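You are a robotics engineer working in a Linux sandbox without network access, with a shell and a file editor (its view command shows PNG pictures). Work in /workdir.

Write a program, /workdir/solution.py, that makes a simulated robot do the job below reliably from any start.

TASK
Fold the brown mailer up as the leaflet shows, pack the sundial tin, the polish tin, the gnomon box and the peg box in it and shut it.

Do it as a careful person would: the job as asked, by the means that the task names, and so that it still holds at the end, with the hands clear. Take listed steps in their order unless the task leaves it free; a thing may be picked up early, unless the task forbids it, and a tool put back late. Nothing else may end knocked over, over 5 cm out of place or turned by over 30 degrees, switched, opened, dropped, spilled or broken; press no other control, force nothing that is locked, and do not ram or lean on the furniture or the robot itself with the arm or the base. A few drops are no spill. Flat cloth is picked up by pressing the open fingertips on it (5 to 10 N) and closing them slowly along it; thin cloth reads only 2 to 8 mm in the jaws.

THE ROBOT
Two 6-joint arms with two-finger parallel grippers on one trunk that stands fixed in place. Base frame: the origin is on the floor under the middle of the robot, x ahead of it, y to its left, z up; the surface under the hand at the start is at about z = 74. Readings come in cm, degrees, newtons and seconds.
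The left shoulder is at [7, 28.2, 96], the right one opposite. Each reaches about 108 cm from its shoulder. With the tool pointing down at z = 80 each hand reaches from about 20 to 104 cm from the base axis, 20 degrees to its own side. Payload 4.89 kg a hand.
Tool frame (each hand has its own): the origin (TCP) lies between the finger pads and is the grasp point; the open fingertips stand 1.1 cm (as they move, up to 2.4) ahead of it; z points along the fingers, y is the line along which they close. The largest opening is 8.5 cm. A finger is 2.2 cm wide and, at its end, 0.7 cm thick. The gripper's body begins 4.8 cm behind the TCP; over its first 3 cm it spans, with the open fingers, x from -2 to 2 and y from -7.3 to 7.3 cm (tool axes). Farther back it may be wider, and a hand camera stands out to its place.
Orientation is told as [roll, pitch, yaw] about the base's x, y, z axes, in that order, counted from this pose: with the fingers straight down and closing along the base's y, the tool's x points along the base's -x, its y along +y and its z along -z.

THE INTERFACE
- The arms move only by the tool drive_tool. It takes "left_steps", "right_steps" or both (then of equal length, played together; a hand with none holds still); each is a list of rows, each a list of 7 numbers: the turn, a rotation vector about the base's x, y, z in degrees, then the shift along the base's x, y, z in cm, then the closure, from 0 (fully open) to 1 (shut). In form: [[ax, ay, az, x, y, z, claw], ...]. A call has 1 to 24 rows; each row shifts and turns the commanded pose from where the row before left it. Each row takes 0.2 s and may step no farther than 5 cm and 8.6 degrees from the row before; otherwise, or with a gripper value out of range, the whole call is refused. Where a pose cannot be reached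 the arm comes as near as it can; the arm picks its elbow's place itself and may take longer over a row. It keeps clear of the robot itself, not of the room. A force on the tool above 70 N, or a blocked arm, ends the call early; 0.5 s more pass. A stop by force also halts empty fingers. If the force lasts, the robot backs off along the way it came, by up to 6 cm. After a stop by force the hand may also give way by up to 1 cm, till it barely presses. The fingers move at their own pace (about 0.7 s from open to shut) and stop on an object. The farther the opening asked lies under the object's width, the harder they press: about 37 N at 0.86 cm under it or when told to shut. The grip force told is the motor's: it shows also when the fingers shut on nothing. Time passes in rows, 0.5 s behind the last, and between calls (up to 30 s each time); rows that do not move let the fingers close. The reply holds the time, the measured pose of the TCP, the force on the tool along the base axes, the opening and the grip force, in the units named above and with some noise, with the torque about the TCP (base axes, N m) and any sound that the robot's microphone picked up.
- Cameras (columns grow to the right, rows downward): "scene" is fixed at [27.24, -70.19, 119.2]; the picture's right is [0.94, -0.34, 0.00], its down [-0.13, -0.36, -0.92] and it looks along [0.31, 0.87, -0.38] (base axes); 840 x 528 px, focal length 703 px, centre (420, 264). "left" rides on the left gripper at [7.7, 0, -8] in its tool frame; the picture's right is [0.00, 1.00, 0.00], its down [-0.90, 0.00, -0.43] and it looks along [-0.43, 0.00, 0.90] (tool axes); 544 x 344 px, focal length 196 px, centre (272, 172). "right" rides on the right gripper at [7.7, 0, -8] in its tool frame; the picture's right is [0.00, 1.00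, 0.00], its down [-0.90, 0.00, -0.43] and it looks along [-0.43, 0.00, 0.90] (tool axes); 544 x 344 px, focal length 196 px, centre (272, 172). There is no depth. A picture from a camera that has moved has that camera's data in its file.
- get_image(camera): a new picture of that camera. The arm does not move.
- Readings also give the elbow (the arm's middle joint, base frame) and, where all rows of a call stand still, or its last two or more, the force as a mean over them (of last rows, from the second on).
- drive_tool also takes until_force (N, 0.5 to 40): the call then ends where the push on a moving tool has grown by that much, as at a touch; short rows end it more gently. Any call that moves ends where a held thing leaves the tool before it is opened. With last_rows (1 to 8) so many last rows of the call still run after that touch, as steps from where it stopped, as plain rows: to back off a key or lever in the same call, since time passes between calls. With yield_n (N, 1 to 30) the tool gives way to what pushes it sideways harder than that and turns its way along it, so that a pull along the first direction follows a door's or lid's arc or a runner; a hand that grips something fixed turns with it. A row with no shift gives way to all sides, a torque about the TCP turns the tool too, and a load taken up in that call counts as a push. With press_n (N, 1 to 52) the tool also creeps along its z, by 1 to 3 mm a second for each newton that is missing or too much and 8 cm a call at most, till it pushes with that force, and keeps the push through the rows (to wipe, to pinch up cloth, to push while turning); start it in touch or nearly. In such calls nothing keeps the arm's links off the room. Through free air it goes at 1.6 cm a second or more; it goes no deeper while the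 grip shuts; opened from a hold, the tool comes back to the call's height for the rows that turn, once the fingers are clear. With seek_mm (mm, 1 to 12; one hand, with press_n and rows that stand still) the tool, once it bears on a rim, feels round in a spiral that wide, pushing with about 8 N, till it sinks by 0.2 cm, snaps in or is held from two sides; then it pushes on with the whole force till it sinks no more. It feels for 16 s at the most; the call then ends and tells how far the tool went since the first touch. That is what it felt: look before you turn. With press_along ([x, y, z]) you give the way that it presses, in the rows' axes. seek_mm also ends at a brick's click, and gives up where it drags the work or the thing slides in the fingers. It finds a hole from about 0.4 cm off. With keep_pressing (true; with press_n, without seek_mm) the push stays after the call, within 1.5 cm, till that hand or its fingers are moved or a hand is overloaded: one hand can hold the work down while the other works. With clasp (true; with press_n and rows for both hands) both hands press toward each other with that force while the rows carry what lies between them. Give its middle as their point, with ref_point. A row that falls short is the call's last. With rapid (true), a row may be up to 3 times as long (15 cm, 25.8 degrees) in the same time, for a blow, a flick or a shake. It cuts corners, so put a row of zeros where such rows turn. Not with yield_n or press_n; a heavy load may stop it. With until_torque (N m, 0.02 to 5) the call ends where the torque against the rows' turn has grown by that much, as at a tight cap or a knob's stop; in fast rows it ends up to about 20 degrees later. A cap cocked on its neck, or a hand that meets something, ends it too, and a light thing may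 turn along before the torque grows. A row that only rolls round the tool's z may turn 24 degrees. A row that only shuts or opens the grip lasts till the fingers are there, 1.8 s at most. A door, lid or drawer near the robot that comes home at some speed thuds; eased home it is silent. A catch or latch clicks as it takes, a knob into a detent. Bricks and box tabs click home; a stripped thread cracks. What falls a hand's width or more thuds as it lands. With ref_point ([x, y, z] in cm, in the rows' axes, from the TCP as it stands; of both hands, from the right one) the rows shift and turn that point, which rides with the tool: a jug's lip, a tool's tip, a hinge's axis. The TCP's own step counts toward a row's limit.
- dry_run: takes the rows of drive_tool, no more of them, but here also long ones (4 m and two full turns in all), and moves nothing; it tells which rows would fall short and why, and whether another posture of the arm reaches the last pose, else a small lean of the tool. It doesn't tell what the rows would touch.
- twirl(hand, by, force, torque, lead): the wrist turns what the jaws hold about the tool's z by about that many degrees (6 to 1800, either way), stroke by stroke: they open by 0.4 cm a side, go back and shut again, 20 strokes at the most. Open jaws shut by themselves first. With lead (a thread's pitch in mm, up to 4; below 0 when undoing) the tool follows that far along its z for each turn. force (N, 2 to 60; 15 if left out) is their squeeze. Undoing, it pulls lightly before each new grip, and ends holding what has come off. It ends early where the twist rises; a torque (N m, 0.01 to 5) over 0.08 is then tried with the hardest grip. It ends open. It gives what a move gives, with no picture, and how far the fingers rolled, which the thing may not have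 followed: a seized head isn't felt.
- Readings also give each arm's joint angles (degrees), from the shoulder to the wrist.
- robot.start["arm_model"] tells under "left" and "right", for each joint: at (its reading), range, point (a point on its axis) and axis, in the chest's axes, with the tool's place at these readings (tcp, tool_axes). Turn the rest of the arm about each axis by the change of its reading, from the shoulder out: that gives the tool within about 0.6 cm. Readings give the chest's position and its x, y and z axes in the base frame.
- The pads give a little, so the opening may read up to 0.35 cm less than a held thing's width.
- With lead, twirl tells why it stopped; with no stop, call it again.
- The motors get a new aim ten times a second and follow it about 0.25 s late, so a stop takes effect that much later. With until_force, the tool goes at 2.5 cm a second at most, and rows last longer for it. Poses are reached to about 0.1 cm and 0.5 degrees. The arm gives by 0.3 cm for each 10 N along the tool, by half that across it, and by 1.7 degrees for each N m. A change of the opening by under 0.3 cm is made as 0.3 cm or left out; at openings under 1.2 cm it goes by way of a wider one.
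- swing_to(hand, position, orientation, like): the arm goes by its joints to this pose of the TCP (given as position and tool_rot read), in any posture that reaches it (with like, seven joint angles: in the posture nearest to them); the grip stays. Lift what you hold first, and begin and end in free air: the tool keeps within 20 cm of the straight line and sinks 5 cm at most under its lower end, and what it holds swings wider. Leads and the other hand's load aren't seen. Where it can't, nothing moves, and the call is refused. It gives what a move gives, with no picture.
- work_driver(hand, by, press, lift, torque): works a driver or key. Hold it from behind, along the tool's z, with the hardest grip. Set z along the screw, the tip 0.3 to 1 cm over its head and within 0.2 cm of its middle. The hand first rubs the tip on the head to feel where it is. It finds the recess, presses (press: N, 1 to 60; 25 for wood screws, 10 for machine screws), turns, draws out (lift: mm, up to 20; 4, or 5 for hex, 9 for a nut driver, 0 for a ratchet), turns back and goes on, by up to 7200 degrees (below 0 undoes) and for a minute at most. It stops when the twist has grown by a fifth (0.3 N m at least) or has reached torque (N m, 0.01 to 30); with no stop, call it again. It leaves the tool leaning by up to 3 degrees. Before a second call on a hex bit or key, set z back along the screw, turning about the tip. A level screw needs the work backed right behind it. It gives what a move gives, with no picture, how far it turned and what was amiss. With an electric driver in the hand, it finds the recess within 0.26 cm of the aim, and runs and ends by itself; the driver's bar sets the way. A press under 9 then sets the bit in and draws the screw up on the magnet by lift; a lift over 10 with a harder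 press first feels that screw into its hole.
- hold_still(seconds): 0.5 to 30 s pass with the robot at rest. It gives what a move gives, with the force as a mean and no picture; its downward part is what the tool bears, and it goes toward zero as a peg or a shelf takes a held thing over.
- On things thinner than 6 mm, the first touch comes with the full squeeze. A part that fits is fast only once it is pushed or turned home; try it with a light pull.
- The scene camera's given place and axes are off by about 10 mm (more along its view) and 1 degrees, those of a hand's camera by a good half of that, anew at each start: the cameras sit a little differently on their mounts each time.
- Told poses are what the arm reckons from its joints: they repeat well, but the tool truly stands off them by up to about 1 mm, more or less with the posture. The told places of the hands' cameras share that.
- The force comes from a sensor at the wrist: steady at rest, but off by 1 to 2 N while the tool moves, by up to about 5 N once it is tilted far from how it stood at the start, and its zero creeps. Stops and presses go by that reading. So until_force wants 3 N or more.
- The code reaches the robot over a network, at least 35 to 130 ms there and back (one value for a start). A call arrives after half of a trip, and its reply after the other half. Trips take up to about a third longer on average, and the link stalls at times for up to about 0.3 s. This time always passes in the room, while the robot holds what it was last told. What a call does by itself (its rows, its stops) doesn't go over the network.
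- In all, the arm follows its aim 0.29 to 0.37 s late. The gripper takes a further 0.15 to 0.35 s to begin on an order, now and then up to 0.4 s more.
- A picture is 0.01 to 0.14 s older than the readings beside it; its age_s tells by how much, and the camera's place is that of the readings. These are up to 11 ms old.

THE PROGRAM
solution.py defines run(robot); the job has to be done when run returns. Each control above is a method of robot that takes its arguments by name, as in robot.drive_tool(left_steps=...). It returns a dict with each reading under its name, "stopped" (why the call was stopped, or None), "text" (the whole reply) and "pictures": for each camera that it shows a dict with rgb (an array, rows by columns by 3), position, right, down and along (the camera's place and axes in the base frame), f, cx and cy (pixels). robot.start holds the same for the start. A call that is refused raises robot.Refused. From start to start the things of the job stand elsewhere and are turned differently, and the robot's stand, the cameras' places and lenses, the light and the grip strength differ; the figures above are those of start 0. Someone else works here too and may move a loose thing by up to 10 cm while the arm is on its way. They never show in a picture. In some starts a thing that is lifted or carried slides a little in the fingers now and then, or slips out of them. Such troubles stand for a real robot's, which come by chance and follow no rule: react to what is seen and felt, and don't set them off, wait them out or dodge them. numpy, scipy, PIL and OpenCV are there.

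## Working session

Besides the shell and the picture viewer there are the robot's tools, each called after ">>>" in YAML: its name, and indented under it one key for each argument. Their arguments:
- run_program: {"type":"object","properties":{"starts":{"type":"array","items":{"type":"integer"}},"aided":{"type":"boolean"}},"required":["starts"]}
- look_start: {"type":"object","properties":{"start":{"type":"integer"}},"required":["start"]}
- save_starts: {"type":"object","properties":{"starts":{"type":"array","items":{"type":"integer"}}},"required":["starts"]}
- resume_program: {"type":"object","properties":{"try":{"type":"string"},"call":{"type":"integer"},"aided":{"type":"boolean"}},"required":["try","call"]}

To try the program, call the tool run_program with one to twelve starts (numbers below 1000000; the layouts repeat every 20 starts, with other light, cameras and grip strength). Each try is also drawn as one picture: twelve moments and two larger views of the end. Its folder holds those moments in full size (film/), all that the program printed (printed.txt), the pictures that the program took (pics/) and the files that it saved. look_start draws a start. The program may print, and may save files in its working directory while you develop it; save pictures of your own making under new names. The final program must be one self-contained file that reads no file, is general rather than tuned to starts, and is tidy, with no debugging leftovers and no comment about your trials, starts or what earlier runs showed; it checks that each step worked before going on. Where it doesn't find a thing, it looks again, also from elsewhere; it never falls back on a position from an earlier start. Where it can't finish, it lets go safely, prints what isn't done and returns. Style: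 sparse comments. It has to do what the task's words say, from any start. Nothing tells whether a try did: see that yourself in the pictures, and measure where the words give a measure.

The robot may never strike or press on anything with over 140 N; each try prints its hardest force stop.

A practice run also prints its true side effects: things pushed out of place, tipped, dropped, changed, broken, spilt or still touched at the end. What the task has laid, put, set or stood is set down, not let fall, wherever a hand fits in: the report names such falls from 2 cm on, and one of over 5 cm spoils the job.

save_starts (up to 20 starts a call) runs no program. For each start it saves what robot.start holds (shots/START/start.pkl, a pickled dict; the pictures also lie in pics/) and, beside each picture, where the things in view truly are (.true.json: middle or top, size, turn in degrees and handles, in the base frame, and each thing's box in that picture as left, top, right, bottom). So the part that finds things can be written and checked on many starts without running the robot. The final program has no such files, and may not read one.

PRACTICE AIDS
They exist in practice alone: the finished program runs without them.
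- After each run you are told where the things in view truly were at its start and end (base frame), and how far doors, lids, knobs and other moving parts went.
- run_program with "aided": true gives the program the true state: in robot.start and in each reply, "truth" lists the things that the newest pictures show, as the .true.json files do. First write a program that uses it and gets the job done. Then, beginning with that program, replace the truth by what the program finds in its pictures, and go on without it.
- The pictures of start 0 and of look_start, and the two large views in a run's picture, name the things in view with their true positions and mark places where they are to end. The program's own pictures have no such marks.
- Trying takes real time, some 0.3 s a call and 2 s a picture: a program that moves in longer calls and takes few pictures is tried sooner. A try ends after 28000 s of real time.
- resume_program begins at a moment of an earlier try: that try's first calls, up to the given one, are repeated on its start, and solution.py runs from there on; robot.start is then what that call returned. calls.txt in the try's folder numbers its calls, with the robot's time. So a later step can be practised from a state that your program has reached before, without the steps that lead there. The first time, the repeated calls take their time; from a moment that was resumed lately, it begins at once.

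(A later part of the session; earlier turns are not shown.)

```bash
cd /workdir && cat src/d_table.py src/e_eyes.py
```

```text
Item = namedtuple("Item", "name length width height hue depth set_x x y")
Spot = namedtuple("Spot", "p yaw miss")

ITEMS = (Item("sundial tin", 5.2, 5.2, 1.8, -122, 0.15, 2.5, 4.9, 2.6),
         Item("polish tin", 4.2, 4.2, 1.8, 0, 0.18, 3.0, 5.4, -2.2),
         Item("gnomon box", 6.8, 3.6, 1.7, 155, 0.08, -3.3, -5.7, 0.7),
         Item("peg box", 5.2, 3.4, 1.7, 86, 0.17, -0.25, -0.25, -0.8))
COMPASS = np.array([cs(angle) for angle in range(0, 360, 15)])


def is_round(item):
    return item.length == item.width


def item_radius(item):
    return item.width / 2 if is_round(item) else np.hypot(item.length, item.width) / 2


def item_corners(item):
    ring = COMPASS if is_round(item) else np.array([(1, 1), (1, -1), (-1, -1), (-1, 1)])
    return np.array([(x * item.length / 2, y * item.width / 2, z) for x, y in ring for z in (0, item.height)])


def sightings(item, view, state, height=0.0, slack=0.01):
    """Patches of the item's colour and shape, if its foot is within slack of that height."""
    hue = np.degrees(np.arctan2(view.yellow, view.warm))
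    mask = (abs(wrap(hue - item.hue)) < 25) & (np.hypot(view.warm, view.yellow) > item.depth) & (view.light > 0.08)
    mask = cv2.morphologyEx(mask.astype(np.uint8), cv2.MORPH_CLOSE, np.ones((5, 5), np.uint8))
    corners = item_corners(item)
    for contour in cv2.findContours(mask, cv2.RETR_EXTERNAL, cv2.CHAIN_APPROX_NONE)[0]:
        if contour.min() == 0 or (contour + 1 >= view.shape[::-1]).any():
            continue
        extent = (contour[:, 0] @ COMPASS.T).max(0) + 0.5
        middle = view.on_level(state, 2 * extent @ COMPASS / len(COMPASS), height + item.height / 2)
        eye, axes = view.camera(state)
        scale = (middle - eye) @ axes[:, 2] / view.f
        if not 0.6 < extent.mean() * scale / item_radius(item) < 1.6:
            continue

        def misses(v):
            pixels = view.project(state, corners @ turn(v[3] * EZ).T + v[:3])
            return np.r_[(pixels @ COMPASS.T).max(0) + v[4] - extent, 2 * v[4], (v[2] - state["z"] - height) / slack]

        fits = [least_squares(misses, np.r_[middle - item.height / 2 * EZ, yaw, 0], loss="soft_l1", max_nfev=25)
                for yaw in ((0,) if is_round(item) else (0, 60, 120))]
        fit = min(fits, key=lambda one: one.cost)
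        miss = np.sqrt(np.mean(fit.fun ** 2)) * scale
        if miss < 0.28:
            yield Spot(fit.x[:3], fit.x[3], miss + scale)


def map_mask(outlines):
    mask = np.zeros(MAP_X.shape, np.uint8)
    for outline in outlines:
        fill(mask, map_cells(outline))
    return mask > 0


def footprint(state):
    return map_mask(PANELS[name].outline @ R.T + t for name, (R, t) in placed_panels(state).items())


def distance_to(mask):
    return ndimage.distance_transform_edt(~mask) * MAP_CELL


def distance_from(point):
    return np.hypot(MAP_X - point[0], MAP_Y - point[1])


class Table:
    """Where the table top ends, and where things stand on it that have to be left alone."""

    def __init__(self, views, state):
        bare = seen = 0
        for view in views:
            plain = (abs(view.warm) < 0.06) & (abs(view.yellow - 0.02) < 0.07) & (view.light > 0.5)
            votes = view.on_map(state, [plain & view.clear, view.clear])
            steep = distance_from(view.position) < 1.3 * (view.position[2] - state["z"])
            bare, seen = bare + votes[0] * steep, seen + votes[1] * steep
        parts, _ = ndimage.label(ndimage.median_filter(bare > 0.4 * seen + 0.1, 5))
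        self.bare = parts == np.bincount(parts[parts > 0]).argmax()
        self.edge = MAP_X[self.bare.sum(1) * MAP_CELL > 20].min()
        self.right_end, self.left_end = MAP_Y[0, self.bare.sum(0) * MAP_CELL > 15][[0, -1]]
        self.top = (MAP_X > self.edge) & (MAP_Y > self.right_end) & (MAP_Y < self.left_end)
        self.free = self.top & (self.bare | (distance_to(footprint(state)) < 1.5))

    def holds(self, point):
        return self.edge < point[0] < self.edge + 60 and self.right_end < point[1] < self.left_end

    def discount(self, spots):
        for item, spot in spots.items():
            self.free |= self.top & (distance_from(spot.p) < item_radius(item) + 2)
        self.free = self.top & ndimage.binary_closing(self.free, iterations=3)

    def depth_at(self, y):
        """How far from the robot the free top reaches around y."""
        taken = ~self.free & (abs(MAP_Y - y) < 10) & (MAP_X > self.edge + 25)
        return MAP_X[taken].min()

    def parking(self, item, spot, avoid):
        room = distance_to(~self.free | avoid) > item_radius(item) + 2.3
        cost = np.where(room & (np.hypot(MAP_X, MAP_Y) < 90), distance_from(spot.p), np.inf)
        if np.isinf(cost.min()):
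            raise Trouble(f"there is no room to put the {item.name} aside")
        return vec(MAP_X.flat[cost.argmin()], MAP_Y.flat[cost.argmin()], spot.p[2])


def camera_pose(eye, target, back):
    """The pose that has the hand's camera look from eye to target, from the back side of the hand."""
    R = frame(target - eye, back) @ turn(25.5 * EY)
    return Pose(eye - R @ vec(7.7, 0, -8), R, OPEN)


class Eyes:
    """Keeps track of the table, the mailer and the items with the hand cameras."""

    DETOURS = (vec(0, 0, 0), vec(-7, 8, 3), vec(5, -8, 3))

    def __init__(self, arms):
        self.arms = arms
        self.state = first_state()
        self.tints, self.spots, self.table = {}, {}, None

    def view(self, hand):
        picture = self.arms.robot.get_image(camera=hand)["pictures"][hand]
        view = View(hand, picture, robot_balls(self.arms, hand), self.state, self.tints.get(hand))
        self.tints.setdefault(hand, view.tint)
        return view

    def views_from(self, poses):
        self.arms.move({hand: [pose] * 3 for hand, pose in poses.items()})
        for hand in poses:
            self.arms.settle(hand)
        return [self.view(hand) for hand in poses]

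    def pair(self, centre, eye, target, back):
        """Camera poses about a centre, given for the left hand and mirrored for the right."""
        flips = {hand: vec(1, -SIDE[hand], 1) for hand in HANDS}
        return {hand: camera_pose(centre + flip * eye, centre + flip * target, flip * back)
                for hand, flip in flips.items()}

    def homes(self):
        return self.pair(to_base(self.state, PIVOT), (-12, 25, 33), (-4, 1, 2), (-0.3, 1, 0))

    def overview(self, detour):
        centre = vec(55, 0, self.state["z"]) + detour
        return (self.views_from(self.pair(centre, (0, 18, 46), (2, 16, 0), -EX))
                + self.views_from(self.pair(centre, (10, 26, 44), (28, 20, 0), -EX)))

    def survey(self):
        """Find the flat mailer, and use its known outline to learn how the cameras sit on the hands."""
        place = {"x": 3, "y": 3, "yaw": 6}
        spread = {**place, **{hand + " " + key: value for hand in HANDS for key, value in MOUNT.items()}}
        for detour in self.DETOURS:
            wide = self.overview(detour)
            rough = fit_outline(search_place(self.state, wide[:2], range(0, 360, 6)), wide, spread)
            if rough.share < 0.5:
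                continue
            self.state.update({key: rough.state[key] for key in place})
            centre = to_base(self.state, PIVOT)
            near = (self.views_from(self.pair(centre, (-12, 16, 25), (2, 8, 0), -EX))
                    + self.views_from(self.pair(centre, (-2, 19, 21), (-2, 14, 0), (-0.3, 1, 0)))
                    + self.views_from(self.homes()))
            fit = fit_outline(self.state, wide + near, {**spread, "z": 1}, (16, 12, 9, 6, 4, 3, 3))
            if fit.share > 0.75:
                self.state, self.table = fit.state, Table(wide, fit.state)
                self.find_items(ITEMS, wide + near)
                self.table.discount(self.spots)
                return
        raise Trouble("the flat mailer was not found")

    def refined(self, state, views, folding=()):
        spread = {name: 8 if name in folding else 3 if state[name] > 20 else 1.5 for name in PANELS if name != "floor"}
        return fit_outline(state, views, {"x": 1, "y": 1, "yaw": 3, **spread}, (12, 9, 6, 4, 3, 3))

    def sought(self, states, views):
        yaws = self.state["yaw"] + np.arange(-48, 49, 6)
        return max((self.refined(search_place(state, views, yaws), views) for state in states), key=lambda fit: fit.share)

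    def look(self, *outcomes):
        """Measure the mailer anew; the outcomes are folds that it may have taken on, likeliest first."""
        folding = outcomes[0] if outcomes else ()
        for detour in self.DETOURS:
            views = self.views_from(self.homes())
            states = [{**self.state, **outcome} for outcome in outcomes + ({},)]
            fit = self.refined(search_folds(states, views, folding), views, folding)
            if fit.share < 0.7:
                fit = self.sought(states, views)
            if fit.share >= 0.7:
                self.state = fit.state
                return
            found = self.sought(states, self.overview(detour)).state
            self.state.update({key: found[key] for key in ("x", "y", "yaw")})
        raise Trouble("the mailer can't be made out")

    def confirm(self, hand):
        """Make sure that the mailer still lies where it was last seen."""
        fit = fit_outline(self.state, [self.view(hand)], {"x": 0.5, "y": 0.5, "yaw": 2}, (9, 6, 4))
        moved = np.linalg.norm(to_base(fit.state, PIVOT) - to_base(self.state, PIVOT))
        if fit.share < 0.4 or moved > 0.5 or abs(fit.state["yaw"] - self.state["yaw"]) > 2.5:
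            raise Trouble("the mailer has moved")

    def sighting(self, item, views, height=0.0, slack=0.01):
        spots = [spot for view in views for spot in sightings(item, view, self.state, height, slack)]
        return min((spot for spot in spots if self.table.holds(spot.p)), key=lambda spot: spot.miss, default=None)

    def find_items(self, items, views=()):
        for detour in self.DETOURS + (None,):
            found = {item: self.sighting(item, views) for item in items}
            self.spots.update({item: spot for item, spot in found.items() if spot})
            items = [item for item in items if not found[item]]
            if not items:
                return
            if detour is not None:
                views = self.overview(detour)
        raise Trouble(f"the {items[0].name} was not found")
```

```bash
cd /workdir && cat src/f_fold.py
```

```text
FINGERTIPS = np.array([(x, k * y, z) for x in (-1.1, 1.1) for k in (-1, 1) for y, z in ((0.45, 0), (1.25, -0.7))])
SIDEWAYS_STIFFNESS = 22


class Bench:
    """Moves that the steps share, told in the mailer's frame."""

    def __init__(self, robot):
        self.arms = Arms(robot)
        self.eyes = Eyes(self.arms)

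    @property
    def state(self):
        return self.eyes.state

    @property
    def axes(self):
        return turn(self.state["yaw"] * EZ)

    def at(self, point, z, x, gap, dx=0.0, dy=0.0):
        return tip_pose(to_base(self.state, point), self.axes @ frame(z, x), gap, dx, dy)

    def approach(self, ways):
        """Go through the poses, feeling for anything in the way on the last stretch."""
        self.arms.move({hand: way[:-1] for hand, way in ways.items()}, 3)
        if self.arms.move({hand: way[-1] for hand, way in ways.items()}, 0.5, until_force=7):
            raise Blocked("something is in the way")
        for hand in ways:
            self.arms.settle(hand)

    def hold(self, hand, point, lean, press, out=None, gap=4, dx=1.1):
        """Hold the mailer down with the fingertips, the hand leaning out of the other one's way."""
        out = SIDE[hand] * EX if out is None else out
        c, s = cs(lean)
        touch = self.at(point, -s * out - c * EZ, out, gap, dx)
        self.approach({hand: [shifted(touch, (10 - point[2]) * EZ), shifted(touch, 0.6 * EZ)]})
        self.arms.go(hand, shifted(touch, -press * EZ), 0.2)
        if self.arms.lag(hand)[2] < 0.25:
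            raise Trouble("the holding hand met nothing")

    def hold_and_confirm(self, hand, *how, **options):
        self.hold(hand, *how, **options)
        self.eyes.confirm(OTHER[hand])

    def back_off(self):
        """Draw both hands out the way they point, and up over the mailer."""
        for nearer in (0, 3, 6):
            ways = {}
            for hand in HANDS:
                pose = self.arms.goal[hand] = self.arms.aim[hand]
                lack = max(self.state["z"] + 25 - pose.p[2], 0)
                out = -min(lack, 8) * pose.R[:, 2] - nearer * EX * (pose.p[0] > 60)
                ways[hand] = [shifted(pose, part * out) for part in (0.1, 0.2, 0.3, 0.5, 0.75, 1)]
                ways[hand].append(shifted(pose, out * (1, 1, 0) + lack * EZ))
            with suppress(Blocked):
                self.arms.move(ways)
                return


class Flap:
    """Works a flap from outside with the pad of one finger, in polar terms about the crease."""

    def __init__(self, bench, hand, hinge, out, length, camera_side):
        self.bench, self.arms, self.hand = bench, bench.arms, hand
        self.hinge, self.out, self.length, self.camera_side = vec(*hinge), out, length, camera_side
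        self.tilt = 6
        self.held = self.arms.goal[OTHER[hand]]

    def at(self, r, angle, off=-CARD / 2, gap=4):
        c, s = cs(self.tilt)
        z = -s * self.out - c * EZ
        outer = np.sign(frame(z, self.camera_side)[:, 1] @ self.out)
        c, s = cs(angle)
        point = self.hinge + r * (c * self.out + s * EZ) + off * (c * EZ - s * self.out)
        return self.bench.at(point, z, self.camera_side, gap, dy=outer * gap / 2)

    def go(self, way, step=3.5, pushes=()):
        """Move the finger, while the holding hand leans against the given pushes."""
        braces = [shifted(self.held, self.bench.axes @ self.out * push / SIDEWAYS_STIFFNESS) for push in pushes]
        self.arms.move({self.hand: way, **({OTHER[self.hand]: braces} if braces else {})}, step)

    def find_table(self):
        outside = self.length + 0.7
        self.bench.approach({self.hand: [self.at(outside, 0, 10), self.at(outside, 0, 0.5)]})
        free = self.arms.lag(self.hand)[2]
        self.go(self.at(outside, 0, -0.3 - self.hinge[2]), 0.1)
        self.hinge[2] += np.clip(self.arms.lag(self.hand)[2] - free - 0.3, -0.25, 0.25)

    def engage(self, push, off, brace=True):
        """Come down beside the flap and push on its edge."""
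        def felt():
            return self.arms.force(self.hand) @ self.bench.axes @ self.out

        self.go(self.at(self.length + 0.6, 0, 0.4))
        self.go(self.at(self.length + 0.6, 0, off), 0.12)
        wanted, r = felt() + push, self.length - push / 25
        for _ in range(6):
            self.go(self.at(r, 0, off), 0.15, [push] * brace)
            if felt() > wanted - 1.5:
                break
            r -= min(0.3, (wanted - felt()) / SIDEWAYS_STIFFNESS)
        return r

    def stand_up(self, push, low):
        """Bend the flap by its edge till it stays off the table, then get under it and raise it."""
        self.find_table()
        r = self.engage(push, -0.22)
        self.go([self.at(r - angle / 150, angle) for angle in range(5, 31, 5)])
        self.go([self.at(r, 22), self.at(self.length - 0.2, 18), self.at(self.length + 0.6, 16)], 0.4, [push, 0])
        r = self.engage(11, -0.22)
        angles = range(5, 91, 5)
        self.go([self.at(r, angle) for angle in angles], pushes=np.interp(angles, [35, 65], [9, 0]))
        self.go(self.at(low, 90), 0.5)


class Folder(Bench):
    """The folds of the leaflet."""

    def __init__(self, robot):
        super().__init__(robot)
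        self.locked = set()

    def pinched_card(self, hand):
        return 0.12 < self.arms.measured(hand).gap < 0.7

    def raise_back(self, attempt):
        """The back wall has no free edge, so it is pulled up by the tuck flap."""
        self.hold_and_confirm("left", (-2, 17.5, CARD), 30, 1.6)
        flap = Flap(self, "right", (3, HALF_DEPTH + WALL + LID, CARD / 2), EY, TUCK, EX)
        flap.stand_up(11 + 3 * attempt, 2.5)
        flap.tilt = 0
        grip = flap.at(2.5, 90, 0, 0)
        flap.go([flap.at(2.5, 90, gap=gap) for gap in (3, 2, 1)] + [grip] * 5)
        if not self.pinched_card("right"):
            flap.go([grip._replace(gap=4)] * 3)
            raise Trouble("the tuck flap did not come up")

        def pulled(angle):
            c, s = cs(angle)
            return shifted(grip, self.axes @ ((WALL + LID + 0.15) * vec(0, c, s) - (WALL + LID) * EY))

        self.arms.rise("left", 9)
        self.hold("left", (0, -4.5, CARD), 38, 1.1, out=-EY, gap=5)
        flap.go([pulled(angle) for angle in [*range(4, 101, 4), *range(102, 129, 2)]])
        self.arms.wait(15)
        flap.go([pulled(angle) for angle in range(122, 69, -4)])
        flap.go([pulled(70)._replace(gap=4)] * 3)
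        self.arms.rise("right", 7)

    def raise_front(self, attempt):
        self.hold_and_confirm("left", (-4, 2.9, CARD), 30, 1.6)
        flap = Flap(self, "right", (3, -HALF_DEPTH, CARD / 2), -EY, WALL, EX)
        flap.stand_up(18 + 2 * attempt, 4.3)
        flap.go([flap.at(4.3, angle) for angle in range(95, 131, 5)])
        self.arms.wait(15)
        flap.go([flap.at(np.interp(angle, [60, 90], [6, 4.3]), angle) for angle in range(120, 50, -5)])

    def hold_floor(self, hand):
        self.hold_and_confirm(hand, (3 * SIDE[hand], 0, CARD), 20, 1.3)

    def sweep_in(self, hand, hinge, stand, reach, angles, pointing, dwell):
        """Bend an ear or a wing inward with shut fingers; its wall stands at the angle stand."""
        k = SIDE[hand]
        c, s = cs(stand)
        up, inward = vec(0, np.sign(hinge[1]) * c, s), vec(0, -np.sign(hinge[1]) * s, c)

        def pose(angle, out=0):
            z = pointing(angle)
            c, s = cs(angle)
            push = c * inward - s * k * EX
            tips = FINGERTIPS @ frame(z, k * EX).T
            point = hinge + reach[0] * up + reach[1] * (c * k * EX + s * inward) - push * (CARD / 2 + max(tips @ push))
            point += up * max(0, 1.6 - point[2]) / up[2]
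            return self.at(point + out * vec(k, 0, 0.7), z, k * EX, 0)

        first, peak, last = angles
        self.approach({hand: [pose(90, 10), pose(first, 6), pose(first)]})
        self.arms.go(hand, [pose(angle) for angle in np.linspace(first, peak, 13)], 0.7)
        self.arms.wait(dwell)
        self.arms.go(hand, [pose(angle) for angle in np.linspace(peak, last, 7)], 0.8)
        self.arms.go(hand, pose(last, 8), 3)

    def fold_ears(self, hand, attempt):
        k = SIDE[hand]
        self.hold_floor(OTHER[hand])
        for wall, j in (("front", -1), ("back", 1)):
            def pointing(angle):
                return -0.55 * k, np.interp(angle, [-20, 30], [0, 0.25]) * (j > 0), -0.83

            hinge = vec(k * EAR_X, j * HALF_DEPTH, CARD / 2)
            self.sweep_in(hand, hinge, self.state[wall], (2.6, 3.8), (-32, 140, 65), pointing, 4 + 8 * attempt)

    def raise_side(self, hand, attempt):
        k = SIDE[hand]
        self.hold_floor(OTHER[hand])
        flap = Flap(self, hand, (15.5 * k, 0, 0), k * EX, 6.0, -EY)
        flap.find_table()
        r = flap.engage(9 + 2 * attempt, -0.22, brace=False)
        flap.go([flap.at(np.interp(angle, [15, 40], [r, r + 0.1]), angle) for angle in range(6, 43, 4)])
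        flap.go([flap.at(r + 0.1, 36), flap.at(r + 0.3, 28), flap.at(6.6, 22)], 0.3)
        flap.tilt = 18
        r = flap.engage(6, -0.02, brace=False) + 15.5 - HALF_WIDTH
        flap.hinge[0] = k * HALF_WIDTH
        flap.go([flap.at(np.interp(angle, [0, 15, 45, 85], [r, r - 0.23, r - 0.58, 8.8]), angle, 0)
                 for angle in range(3, 94, 3)])
        self.arms.wait(8)
        flap.go([flap.at(np.interp(angle, [43, 47, 85], [13, 11.5, 8.8]), angle, 0) for angle in range(87, 42, -4)], 0.6)

    def draw_ears_together(self, hand):
        """Press on the top edges of two ears and close the fingers, which brings their walls upright."""
        k = SIDE[hand]

        def pose(angle, dz):
            c, s = cs(angle)
            y, z = HALF_DEPTH + 4.8 * c - 4.4 * s, CARD / 2 + 4.8 * s + 4.4 * c
            point = k * np.interp(angle, [66, 80], [9.6, EAR_X]), 0, z + dz
            return self.at(point, (-0.26 * k, 0, -0.97), k * EX, 2 * (y - 0.3))

        start = np.clip((self.state["front"] + self.state["back"]) / 2, 62, 84)
        self.approach({hand: [pose(start, 7), pose(start, 0.8)]})
        self.arms.go(hand, pose(start, -0.35), 0.15)
        self.arms.go(hand, [pose(angle, -0.35) for angle in np.arange(90, start, -3)[::-1] for _ in range(3)])
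        self.arms.go(hand, pose(90, -0.8), 0.15)
        if self.arms.lag(hand)[2] < 0.2:
            raise Trouble("the fingers missed the ears")

    def press_wall(self, hand, press=1.1):
        self.hold(hand, (9.1 * SIDE[hand], 0, RIM), 0, press, dx=0)

    def straddle(self, hand, inner, outer, z):
        """Fingertips at that height on both sides of a side wall."""
        return self.at((SIDE[hand] * (inner + outer) / 2, -1, z), -EZ, -EY, outer - inner)

    def roll_over(self, hand):
        """Stand the outer wall up and roll the inner wall over the ears."""
        straddle, go = partial(self.straddle, hand), partial(self.arms.go, hand)

        def under(angle, dx=0, dz=0):
            c, s = cs(angle)
            inner = HALF_WIDTH + 12 * c + 1.4 + dx
            return straddle(inner, inner + 5.5, 12 * s - 1.7 + dz)

        def over(angle):
            c, s = cs(angle)
            outer = np.interp(angle, [20, 50], [10, 9.55])
            return straddle(8.64 - 3.3 * c - 0.15 * s, outer, 5.97 - 3.3 * s + 0.15 * c)

        if self.state[hand + " strip"] + self.state[hand + " inner"] < 60:
            self.approach({hand: [under(30, 1, 11), under(30, 1)]})
            go([under(angle) for angle in range(33, 91, 3)])
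            go([straddle(9, 14.5, 8.5), straddle(5.6, 11.1, 6.9)], 0.5)
        else:
            self.approach({hand: [straddle(6.3, 14.8, 11), straddle(6.3, 14.8, 3.8)]})
            go([straddle(1.3, 9.8, 3.8), straddle(1.3, 9.8, 5.4)], 0.4)
            go([straddle(inner, 10, 5.4) for inner in np.linspace(2, 5.4, 8)])
        go(straddle(5.4, 10.9, 5.2), 0.3)
        for angle in (20, 35, 50, 62):
            go([over(angle)] * 2, 0.3)
        go([straddle(6, 9.6, 2.8)] * 3 + [straddle(6, 9.6, 1.2)], 0.3)
        for inner in (7, 7.5, 8, 8.4):
            go([straddle(inner, 9.5, 1.1)] * 3)

    def lock_side(self, hand, attempt):
        """The tabs drop into the floor only while the front and back walls are just short of upright."""
        other = OTHER[hand]
        straddle, go = partial(self.straddle, hand), partial(self.arms.go, hand)
        if self.locked:
            self.press_wall(other)
            self.eyes.confirm(hand)
        else:
            self.draw_ears_together(other)
        held, rolled = self.arms.goal[other], self.state[hand + " outer"] > 80
        for ease in (0.45, 0.3, 0.7):
            if rolled:
                self.approach({hand: [straddle(6.8, 11, 9), straddle(6.8, 11, 1.1)]})
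            else:
                self.roll_over(hand)
            rolled = True
            if not self.locked:
                self.arms.go(other, shifted(held, ease * EZ), 0.1)
            for inner, outer in ((8, 10), (8.55, 9.45), (8.2, 9.8), (8.55, 9.45), (8.2, 9.8), (7, 10.5)):
                go([straddle(inner, outer, 1.1)] * 4)
            self.arms.rise(hand, 8)
            self.press_wall(hand, 1.1 + 0.15 * attempt)
            if self.arms.clicks >= 2 * len(self.locked) + 2:
                self.locked.add(hand)
                return
            self.arms.rise(hand, 4)
        raise Trouble("the tabs did not click in")

    def fold_wing(self, hand, attempt):
        k = SIDE[hand]

        def pointing(angle):
            return -0.77 * k, np.interp(angle, [70, 150], [0, 0.4]), -0.64

        self.hold_rim(OTHER[hand])
        stand = self.state["back"] + self.state["lid"]
        self.sweep_in(hand, vec(k * WING_X, 5.95, 5.95), stand, (3.8, 3.4), (-22, 163, 70), pointing, 2 + 8 * attempt)

    def hold_rim(self, hand):
        self.hold_and_confirm(hand, (9.47 * SIDE[hand], -1.5, RIM), 20, 1.4, dx=-0.5)

    @staticmethod
    def on_tuck(opening, bend, along, x):
        """A point along the tuck flap, the flap's direction and its outward normal."""
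        c, s = cs(opening)
        c2, s2 = cs(opening - bend)
        return vec(x, 5.95 - LID * c - along * c2, 5.96 + LID * s + along * s2), vec(0, -c2, s2), vec(0, s2, c2)

    def fold_tuck(self, attempt):
        def pose(opening, bend, along, gap):
            point, direction, _ = self.on_tuck(opening, bend, along, 2.5)
            return self.at(point, -direction, EX, gap)

        self.hold_rim("left")
        self.approach({"right": [pose(92, 2, 9, 6), pose(92, 2, 1.6, 6)]})
        self.arms.go("right", [pose(92, 2, 1.6, gap) for gap in (5, 4, 3, 2, 1, 0, 0, 0, 0)])
        self.arms.go("right", [pose(92 + bend / 10, bend, 1.6, 0) for bend in range(8, 93, 6)])
        self.arms.wait(2 + 8 * attempt)
        self.arms.go("right", [pose(92 + (bend - 50) / 5, bend, 1.6, 0) for bend in range(86, 49, -6)])
        self.arms.go("right", [pose(92, 50, 1.6, 2.5)] * 4 + [pose(92, 50, 7, 2.5)], 1.5)

    def shut_lid(self, attempt):
        """One finger lowers the lid while the other steers the tuck flap in behind the front wall."""
        def on_lid(opening, back, off=0.0):
            point, _, normal = self.on_tuck(opening, 0, -back, 1)
            return point + normal * (CARD / 2 + off)

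        def rear_finger(point, lean, gap):
            c, s = cs(lean)
            return self.at(point, (0, -s, -c), EX, gap, dy=-gap / 2)

        def both_fingers(opening, bend, along=2.8, off=0.0):
            rear = on_lid(opening, 4)
            point, _, normal = self.on_tuck(opening, bend, along, 1)
            span = point + normal * (CARD / 2 + off) - rear
            return rear_finger(rear, np.degrees(np.arctan2(span[2], -span[1])), np.linalg.norm(span))

        def go(way, step=3.5):
            self.arms.go("right", way, step)

        self.hold_rim("left")
        self.approach({"right": [rear_finger(on_lid(90, -7, 1.5), 0, 8.4), rear_finger(on_lid(90, 2, 1.5), 0, 8.4)]})
        go([rear_finger(on_lid(opening, 2), np.interp(opening, [35, 60], [15, 0]), 8.4) for opening in range(88, 36, -3)], 0.6)
        go([both_fingers(35, 40, 3.2, 0.5)] * 2, 0.5)
        go([both_fingers(35, bend) for bend in range(50, 115, 4) for _ in range(2)])
        go([both_fingers(opening, min(114, 91 + opening)) for opening in range(34, 16, -1)])
        go([rear_finger(on_lid(17, 4), lean, gap) for lean, gap in ((-20, 4.9), (-14, 5.5), (-8, 6), (-2, 7), (3, 8))])
        go([rear_finger(on_lid(opening, 2.5), 3, 8) for opening in (10, 4, -1 - attempt)], 0.2)
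        self.arms.wait(10)
```

```bash
cd /workdir && cat src/g_job.py dev/wrap.py dev/off.py
```

```text
CARRY = 3.5
FACING = -90


def tray_lean(y):
    """How far a hand in the tray leans forward to stay clear of the lid."""
    return np.interp(y, [-2.2, 2.6], [4, 20])


def leaning(heading, lean):
    """Tool axes with the camera toward the heading, leaning the same way."""
    side = vec(*cs(heading), 0)
    c, s = cs(lean)
    return frame(-s * side - c * EZ, side)


def work_zone(state):
    """The table that the mailer and the fingers need while it is folded."""
    boxes = ((23, -14, 24), (11, -18.5, 35), (29, -3, 3))
    return map_mask(to_base(state, [(-x, low, 0), (x, low, 0), (x, high, 0), (-x, high, 0)]) for x, low, high in boxes)


class Job(Folder):
    """Makes room, turns the blank to the robot, folds it, packs it and shuts it."""

    def grip_heading(self, item):
        spot = self.eyes.spots[item]
        if not is_round(item):
            return 180 + wrap(spot.yaw, 180)

        def room(heading):
            fingers = [spot.p[:2] + k * (item.width / 2 + 1.6) * vec(*cs(heading + 90)) for k in (-1, 1)]
            return min([2.5] + [np.linalg.norm(finger - there.p[:2]) - item_radius(other)
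                                for other, there in self.eyes.spots.items() if other != item for finger in fingers])

        return max((180, 150, 210, 120, 240, 90), key=room)

    def gripping(self, hand, item):
        return self.arms.reply[hand + "_grip_force"] > 4 and abs(self.arms.measured(hand).gap - item.width) < 0.5

    def pick(self, item):
        """Take the item off the table with the nearer hand; returns the hand."""
        hand = "left" if self.eyes.spots[item].p[1] > to_base(self.state, PIVOT)[1] else "right"
        self.arms.go(OTHER[hand], shifted(self.eyes.homes()[OTHER[hand]], 14 * SIDE[hand] * EY))

        def pose(height, gap):
            R = leaning(self.grip_heading(item), tray_lean(item.y))
            return tip_pose(self.eyes.spots[item].p + height * EZ, R, item.width)._replace(gap=min(gap, OPEN))

        self.arms.go(hand, pose(24, OPEN))
        for aside in (0, 3, -3):
            before = self.eyes.spots[item]
            view = self.eyes.views_from({hand: shifted(pose(9, OPEN), aside * EY)})
            spot = self.eyes.sighting(item, view, before.p[2] - self.state["z"])
            self.eyes.spots[item] = spot or before
            if spot and np.linalg.norm(spot.p - before.p) < 1.5:
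                break
        else:
            raise Trouble(f"the {item.name} is not where it was")
        self.approach({hand: [pose(4, item.width + 2.2)] * 2 + [pose(0.75, item.width + 2.2)]})
        self.arms.go(hand, [pose(0.75, item.width + extra) for extra in (1.6, 1, 0.5, -0.4, -0.4, -0.4, -0.4)])
        if not self.gripping(hand, item):
            self.arms.go(hand, [pose(0.75, item.width + 2.2)] * 3)
            raise Trouble(f"the fingers missed the {item.name}")
        self.arms.go(hand, pose(0.75 + CARRY, item.width - 0.4), 0.7)
        return hand

    def carry(self, hand, item, way):
        self.arms.go(hand, way, 2)
        if not self.gripping(hand, item):
            raise Trouble(f"the {item.name} slipped out")

    def held_pose(self, hand, item, foot, R):
        return tip_pose(foot + 0.75 * EZ, R, item.width)._replace(gap=self.arms.goal[hand].gap)

    def set_down(self, hand, item, foot):
        """Lower the held item, allowing for how it now sits in the fingers, and let go once it stands."""
        above = self.arms.goal[hand]
        goal = self.held_pose(hand, item, foot, above.R)
        lifted = foot + above.p - goal.p
        seen = self.eyes.sighting(item, [self.eyes.view(hand)], lifted[2] - self.state["z"], 0.3)
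        if seen and np.linalg.norm(seen.p - lifted) < 3:
            goal = shifted(goal, (lifted - seen.p) * (1, 1, 0))
        self.approach({hand: [shifted(goal, (above.p - goal.p) * EZ), shifted(goal, 1.2 * EZ)]})
        self.arms.go(hand, shifted(goal, -0.5 * EZ), 0.12, until_force=4)
        if not self.gripping(hand, item):
            raise Trouble(f"the {item.name} slipped out")
        self.arms.go(hand, [self.arms.goal[hand]._replace(gap=item.width + 0.8)] * 4)
        self.eyes.spots[item] = Spot(foot, np.degrees(np.arctan2(above.R[1, 0], above.R[0, 0])), 0)

    def clear_away(self, zone):
        """Put aside the items that lie in the zone."""
        room = distance_to(zone)
        for _ in range(3 * len(ITEMS)):
            spots = self.eyes.spots
            crowded = [item for item, spot in spots.items() if room.flat[distance_from(spot.p).argmin()] < item_radius(item) + 0.5]
            if not crowded:
                return
            item = crowded[0]
            others = [distance_from(spot.p) < item_radius(other) + 2 for other, spot in spots.items() if other != item]
            foot = self.eyes.table.parking(item, spots[item], np.any([zone] + others, 0))
            try:
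                hand = self.pick(item)
                self.carry(hand, item, self.held_pose(hand, item, foot + CARRY * EZ, leaning(180, tray_lean(item.y))))
                self.set_down(hand, item, foot)
                self.back_off()
            except Trouble as trouble:
                print(f"Putting the {item.name} aside: {trouble}.")
                self.let_go()
                self.eyes.find_items(ITEMS)

    def slide(self, shift, angle):
        """Press on the flat card with both hands, and shift it and turn it about its pivot."""
        pivot, middle = to_base(self.state, PIVOT), to_base(self.state, (0, 2, CARD))
        touches = {}
        for hand in HANDS:
            out = turn(-angle / 2 * EZ) @ EY * -SIDE[hand]
            touches[hand] = tip_pose(middle + 11.5 * out, leaning(180 - angle / 2, 0), 1.5)
        self.arms.move({hand: shifted(pose, 22 * EZ) for hand, pose in touches.items()})
        self.approach({hand: [shifted(pose, 5 * EZ), shifted(pose, 0.6 * EZ)] for hand, pose in touches.items()})
        self.arms.move({hand: shifted(pose, -0.4 * EZ) for hand, pose in touches.items()}, 0.15)
        self.eyes.confirm("right")

        def moved(pose, part):
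            spin = turn(part * angle * EZ)
            return Pose(pivot + part * shift + spin @ (pose.p - pivot) - 0.4 * EZ, spin @ pose.R, pose.gap)

        self.eyes.state = slid(self.state, 0.9 * shift, 0.9 * angle)
        self.arms.move({hand: [moved(pose, part / 8) for part in range(1, 9)] for hand, pose in touches.items()}, 0.6)

    def bring_to(self, x, y, then):
        """Lay the mailer square to the robot with its floor at (x, y); the states in then need room too."""
        goal = {**self.state, "x": x, "y": y, "yaw": FACING}
        for _ in range(10):
            shift, angle = to_base(goal, PIVOT) - to_base(self.state, PIVOT), wrap(FACING - self.state["yaw"])
            way = [slid(self.state, part * shift, 0) for part in np.linspace(0, 1, 6)]
            way += [slid(self.state, shift, part * angle) for part in np.linspace(0, 1, 19)]
            swept = distance_to(np.any([footprint(state) for state in way], 0)) < 1.5
            self.clear_away(swept | work_zone(goal) | work_zone({**goal, "x": then}))
            if abs(shift[0]) < 0.8 and abs(shift[1]) < 1.2 and abs(angle) < 3:
                return
            try:
                far = np.linalg.norm(shift) > 3 and abs(angle) > 25
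                self.slide(shift, 0 if far else angle / np.ceil(abs(angle) / 62 + 1e-6))
            except Trouble as trouble:
                print(f"Sliding the mailer: {trouble}.")
            self.back_off()
            self.eyes.look()
        raise Trouble("the mailer would not slide into place")

    def place_for_back(self):
        table = self.eyes.table
        y = np.clip(table.right_end + 38, 0 if table.edge < 45 else -4, 5)
        x = max(38.5, table.edge + 7, min(52.5, table.depth_at(y) - 35.5))
        self.bring_to(x, y, max(x, table.edge + 15))

    def place_for_front(self):
        x = max(self.state["x"], self.eyes.table.edge + 15)
        self.bring_to(x, self.state["y"], x)

    def nudge(self, hand, item, start, end):
        """Slide an item over the tray's floor by pressing on its top."""
        def pose(point, dz):
            R = self.axes @ leaning(-90, tray_lean(max(start[1], end[1])))
            return tip_pose(to_base(self.state, (point[0], point[1], CARD + item.height + dz)), R, 1.3, 1.1)

        self.arms.rise(hand, 2.5)
        self.approach({hand: [pose(start, 1.2)] * 4 + [pose(start, 0.4)]})
        self.arms.go(hand, pose(start, -0.3), 0.12)
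        self.arms.go(hand, pose(end, -0.3), 0.25)
        self.arms.go(hand, pose(end, 1), 0.3)

    def view_into_tray(self, hand):
        pose = camera_pose(to_base(self.state, (0, -2, 34)), to_base(self.state, (-4 * SIDE[hand], 0, 0)), self.axes @ EX * SIDE[hand])
        self.arms.go(OTHER[hand], shifted(self.eyes.homes()[OTHER[hand]], 20 * SIDE[hand] * EY))
        return self.eyes.views_from({hand: shifted(pose, 3 * EZ)})

    def pack(self, item):
        for _ in range(4):
            try:
                hand = self.pick(item)
                R = self.axes @ leaning(-90, tray_lean(item.y))
                start = to_mailer(self.state, self.eyes.spots[item].p)
                side = SIDE[hand] * max(19, abs(start[0]))
                way = [(side, -2, CARRY), (16 * SIDE[hand], -2, CARRY + 1), (15 * SIDE[hand], -2, RIM + 2), (item.set_x, item.y, RIM + 2)]
                self.carry(hand, item, [self.held_pose(hand, item, to_base(self.state, point), R) for point in way])
                self.set_down(hand, item, to_base(self.state, (item.set_x, item.y, CARD)))
                if item.x != item.set_x:
                    self.nudge(hand, item, (item.set_x, item.y), (item.x, item.y))
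                self.back_off()
                self.eyes.look()
                return
            except Trouble as trouble:
                print(f"Packing the {item.name}: {trouble}.")
                self.let_go()
                self.eyes.find_items([item])
        raise Trouble("it did not get into the tray")

    def let_go(self):
        self.back_off()

    def fold(self, action, hoped, slack, *otherwise, proof=lambda: True):
        """Repeat a fold until its angles are seen to be within slack of those hoped for."""
        for attempt in range(4):
            try:
                action(attempt)
                self.back_off()
            except Trouble as trouble:
                print(f"Folding the {next(iter(hoped))}: {trouble}.")
                self.let_go()
            self.eyes.look(hoped, *otherwise)
            if proof() and all(self.state[name] > angle - slack for name, angle in hoped.items()):
                return
        raise Trouble("the fold did not hold")

    def steps(self):
        sides = HANDS[::-1]
        yield "find the things", self.eyes.survey
        yield "turn the mailer to the robot", self.place_for_back
        yield "raise the back wall", partial(self.fold, self.raise_back, {"back": 67, "tuck": 0}, 12)
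        yield "make room at the front", self.place_for_front
        yield "raise the front wall", partial(self.fold, self.raise_front, {"front": 69}, 12)
        for side in sides:
            ears = {side + " front ear": 80, side + " back ear": 80}
            yield f"fold the {side} ears in", partial(self.fold, partial(self.fold_ears, side), ears, 20)
        for side in sides:
            wall = {side + " outer": 48, side + " strip": 8, side + " inner": 4}
            yield f"raise the {side} wall", partial(self.fold, partial(self.raise_side, side), wall, 15)
        for side in sides:
            names = [f"{side} {part}" for part in ("outer", "strip", "inner", "front ear", "back ear")]
            locked, sprung = dict.fromkeys(names + ["front", "back"], 89), dict(zip(names, (50, 57, 57)))
            yield f"lock the {side} wall", partial(self.fold, partial(self.lock_side, side), locked, 15, sprung,
                                                   proof=partial(self.locked.__contains__, side))
        for item in ITEMS:
            yield f"pack the {item.name}", partial(self.pack, item)
        for side in HANDS:
            yield f"fold the {side} wing", partial(self.fold, partial(self.fold_wing, side), {side + " wing": 88}, 12)
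        yield "fold the tuck flap", partial(self.fold, self.fold_tuck, {"tuck": 50}, 20)
        yield "shut the lid", partial(self.fold, self.shut_lid, {"lid": 90, "tuck": 90}, 6)


def run(robot):
    job = Job(robot)
    steps = list(job.steps())
    for done, (name, step) in enumerate(steps):
        try:
            step()
        except (Trouble, robot.Refused) as trouble:
            print(f"Could not {name}: {trouble}.")
            print("Not done: " + "; ".join(name for name, _ in steps[done:]) + ".")
            job.let_go()
            return
    print("The mailer is folded, packed and shut.")

# ---- development wrapper: logging only ----
import builtins,pickle,base64,zlib,traceback,sys,time
np.set_printoptions(precision=2,suppress=True,linewidth=250)
_T={};_J=[];_V=[];_old={}
def _log(f,*a):
    with open(f,'a') as o: builtins.print(f"{_J[0].arms.reply['time_s']:.0f}" if _J else '',*a,file=o)
def print(*a): _log('log.txt',*a); _log('trace.txt','##',*a)
def _ab(n): return ''.join(w[0] for w in n.split()) if ' ' in n else n
def _nm(n):
    return n[13:].replace(' wall top',' strip').replace(' wall','').replace(' lid wing',' wing').replace(' flap','')
def _note(o):
    t=o.get('truth')
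    if t:
        for x in (t['things'] if isinstance(t,dict) else t): _T[x['name']]=dict(x,t=o.get('time_s',_J[0].arms.reply['time_s'] if _J else 0))
class _Rob:
    def __init__(s,r): s.r=r; s.start=r.start; s.Refused=r.Refused; s.n=0; _note(r.start)
    def get_image(s,**k):
        o=s.r.get_image(**k); s.n+=1; _note(o); j=_J[0]
        pickle.dump((k['camera'],dict(o['pictures'][k['camera']]),{a:b for a,b in j.arms.reply.items() if a not in('truth','pictures')},dict(j.state),dict(j.eyes.tints),dict(_T)),open(f'v{s.n:03d}.pkl','wb'))
        return o
    def hold_still(s,**k):
        o=s.r.hold_still(**k); s.n+=1; _note(o); return o
    def drive_tool(s,**k):
        o=s.r.drive_tool(**k); s.n+=1; _note(o); j=_J[0]; j.arms.reply=o
        f=sys._getframe(1)
        while f.f_code.co_name in('send','move','go','rise'): f=f.f_back
        r=f'c{s.n} {f.f_code.co_name}'
        for h in HANDS:
            if h+'_steps' in k:
                m=j.arms.measured(h); r+=f" |{h[0]}{to_mailer(j.state,m.p+m.R[:,2]*tip_length(m.gap))} F{np.round(j.arms.force(h)@j.axes).astype(int)} g{m.gap}"+(f" G{o[h+'_grip_force']:.0f}" if o[h+'_grip_force']>2 else '')
        A={_ab(_nm(n)):round(x['now']) for n,x in _T.items() if 'now' in x and abs(x['now']-_old.get(_ab(_nm(n)),0))>1.5}; _old.update(A)
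        snd=[l[:110] for l in o['text'].split('\n') if not l.startswith(('left','right','chest','time','stopped'))]
        _log('trace.txt',r,*[f'{a}={b}' for a,b in A.items()],(o['stopped'] or '')[:70],*snd)
        if snd or 'limit' in (o['stopped'] or ''): _log('log.txt',r,(o['stopped'] or '')[:70],*snd)
        return o
def _cmp(s):
    now=_J[0].arms.reply['time_s']; tr={_nm(n):x['now'] for n,x in _T.items() if 'now' in x and x['t']>now-4}; r=f"({s['x']:.1f},{s['y']:.1f},{wrap(s['yaw']):.1f})"
    if 'brown mailer' in _T:
        m=_T['brown mailer']; r+=f" err({s['x']-m['centre'][0]:.2f},{s['y']-m['centre'][1]:.2f},{wrap(s['yaw']-m['yaw']):.1f})"
    last=_old.setdefault('cmp',{}); out=[]
    for n in PANELS:
        if abs(s[n]-last.get(n,0))>2.5 or abs(s[n]-tr.get(n,s[n]))>3: out.append(f"{_ab(n)}{s[n]:.0f}"+(f"/{tr[n]:.0f}" if n in tr else '')); last[n]=s[n]
    return r+' '+' '.join(out)
_fit=fit_outline; _sh=[]
def fit_outline(*a,**k):
    f=_fit(*a,**k); _sh.append(round(float(f.share),2)); return f
def _after(cls,name,fn):
    old=getattr(cls,name)
    def new(s,*a,**k):
        r=old(s,*a,**k); fn(s,r,*a); return r
    setattr(cls,name,new)
def _looked(s,*a): print(f'  look c{s.arms.robot.n}',_sh,_cmp(s.state)); _sh.clear()
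_after(Eyes,'look',_looked)
_after(Eyes,'survey',lambda s,r:(_looked(s),print(f"  z{s.state['z']:.2f} edge {s.table.edge:.1f} right {s.table.right_end:.1f} depth {s.table.depth_at(0):.1f}")))
def _sighted(s,r,item,views,*a):
    t=_T.get(item.name); _log('trace.txt','sight',item.name,len(views),r and (r.p,round(float(r.miss),2)),r and t and ('err',r.p+[0,0,item.height/2]-t['centre'],round(wrap(r.yaw-t['yaw'],180))))
_after(Eyes,'sighting',_sighted)
_after(Job,'set_down',lambda s,r,h,it,foot,*a:print('  set',it.name,foot,_T.get(it.name,{}).get('centre','')))
_after(Flap,'find_table',lambda s,r:_log('trace.txt','hinge',s.hinge))
def run(robot):
    robot=_Rob(robot); job=Job(robot); _J.append(job); first=0
    if RESUME:
        first,robot.n,d=pickle.loads(zlib.decompress(base64.b64decode(RESUME))); e=job.eyes
        e.state,e.tints=d['state'],d['tints']; e.spots={i:Spot(*d['spots'][i.name]) for i in ITEMS}; e.table=Table.__new__(Table); e.table.__dict__.update(d['table']); job.locked.update(h for h in HANDS if e.state[h+' outer']>80); job.arms.clicks=2*len(job.locked)
    for i,(name,step) in list(enumerate(job.steps()))[first:LAST]:
        e=job.eyes
        if i: pickle.dump((i,robot.n,dict(state=e.state,tints=e.tints,spots={k.name:tuple(v) for k,v in e.spots.items()},table=e.table.__dict__)),open(f'step{i}.pkl','wb'))
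        print(f'STEP {i} c{robot.n}',name)
        try: step()
        except Exception as t:
            print('FAILED',repr(t) if isinstance(t,Trouble) else traceback.format_exc()); return
    print('END',*[(i.name[:3],to_mailer(job.state,vec(*_T[i.name]['centre']))) for i in ITEMS if i.name in _T])
import glob,pickle,sys,time
for _f in sorted(glob.glob('/workdir/src/*.py')): exec(compile(open(_f).read(),_f,'exec'))
np.set_printoptions(precision=2,suppress=True,linewidth=200)
class FakeRobot:
    def __init__(s,r): s.start=r
def mkview(rec,state,tints):
    h,p,r=rec[:3]; v=View(h,p,robot_balls(Arms(FakeRobot(r)),h),state,tints.get(h)); tints.setdefault(h,v.tint); v.rgb=p['rgb']; return v
def true_pose(T):
    m=T['brown mailer']; a=m['yaw']; c=np.array(m['centre'][:2]); num=den=0
    for n,off in(('front wall',-90),('lid',90),('tuck flap',90),('left inner wall',180),('right inner wall',0),('left wall top',180),('right wall top',0),('left outer wall',180),('right outer wall',0)):
        if 'brown mailer '+n in T:
            d=np.array(T['brown mailer '+n]['centre'][:2])-c; w=d@d; num+=w*wrap(np.degrees(np.arctan2(d[1],d[0]))-off-a); den+=w
    return vec(*c,a+num/(den+30))
def overlay(v,state,scale=1):
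    im=(255*(v.rgb[...,::-1]/255.)**.7).astype('uint8'); im[~v.clear]//=2; im=cv2.resize(im,None,fx=scale,fy=scale,interpolation=cv2.INTER_CUBIC)
    for n,(R,t) in placed_panels(state).items():
        for l in [PANELS[n].outline]+PANELS[n].holes:
            cv2.polylines(im,[np.round(((v.project(state,l@R.T+t)+.5)*scale-.5)*16).astype('int32')],True,(0,255,0),1,cv2.LINE_AA,4)
    f=v.match_edges(state,3)[0]
    for q in (v.project(state,placed_edges(state)[0][f])+.5)*scale: cv2.circle(im,tuple(q.astype(int).tolist()),1,(0,0,255),-1)
    return im
def grid(ims,n,out='/workdir/m.png'):
    ims=list(ims)
    while len(ims)%n: ims.append(ims[0]*0)
    cv2.imwrite(out,np.vstack([np.hstack(ims[i:i+n]) for i in range(0,len(ims),n)]))
def load(run,n):
    h,p,r,s,tints,T=pickle.load(open(glob.glob(f'/workdir/runs/{run}')[0]+f'/v{n:03d}.pkl','rb')); return mkview((h,p,r),s,tints),s,T
def nm(n): return n[13:].replace(' wall top',' strip').replace(' wall','').replace(' lid wing',' wing').replace(' flap','')
def truestate(s,T):
    m=T['brown mailer']; return {**s,**{nm(n):x['now'] for n,x in T.items() if 'now' in x},'x':m['centre'][0],'y':m['centre'][1]}
```

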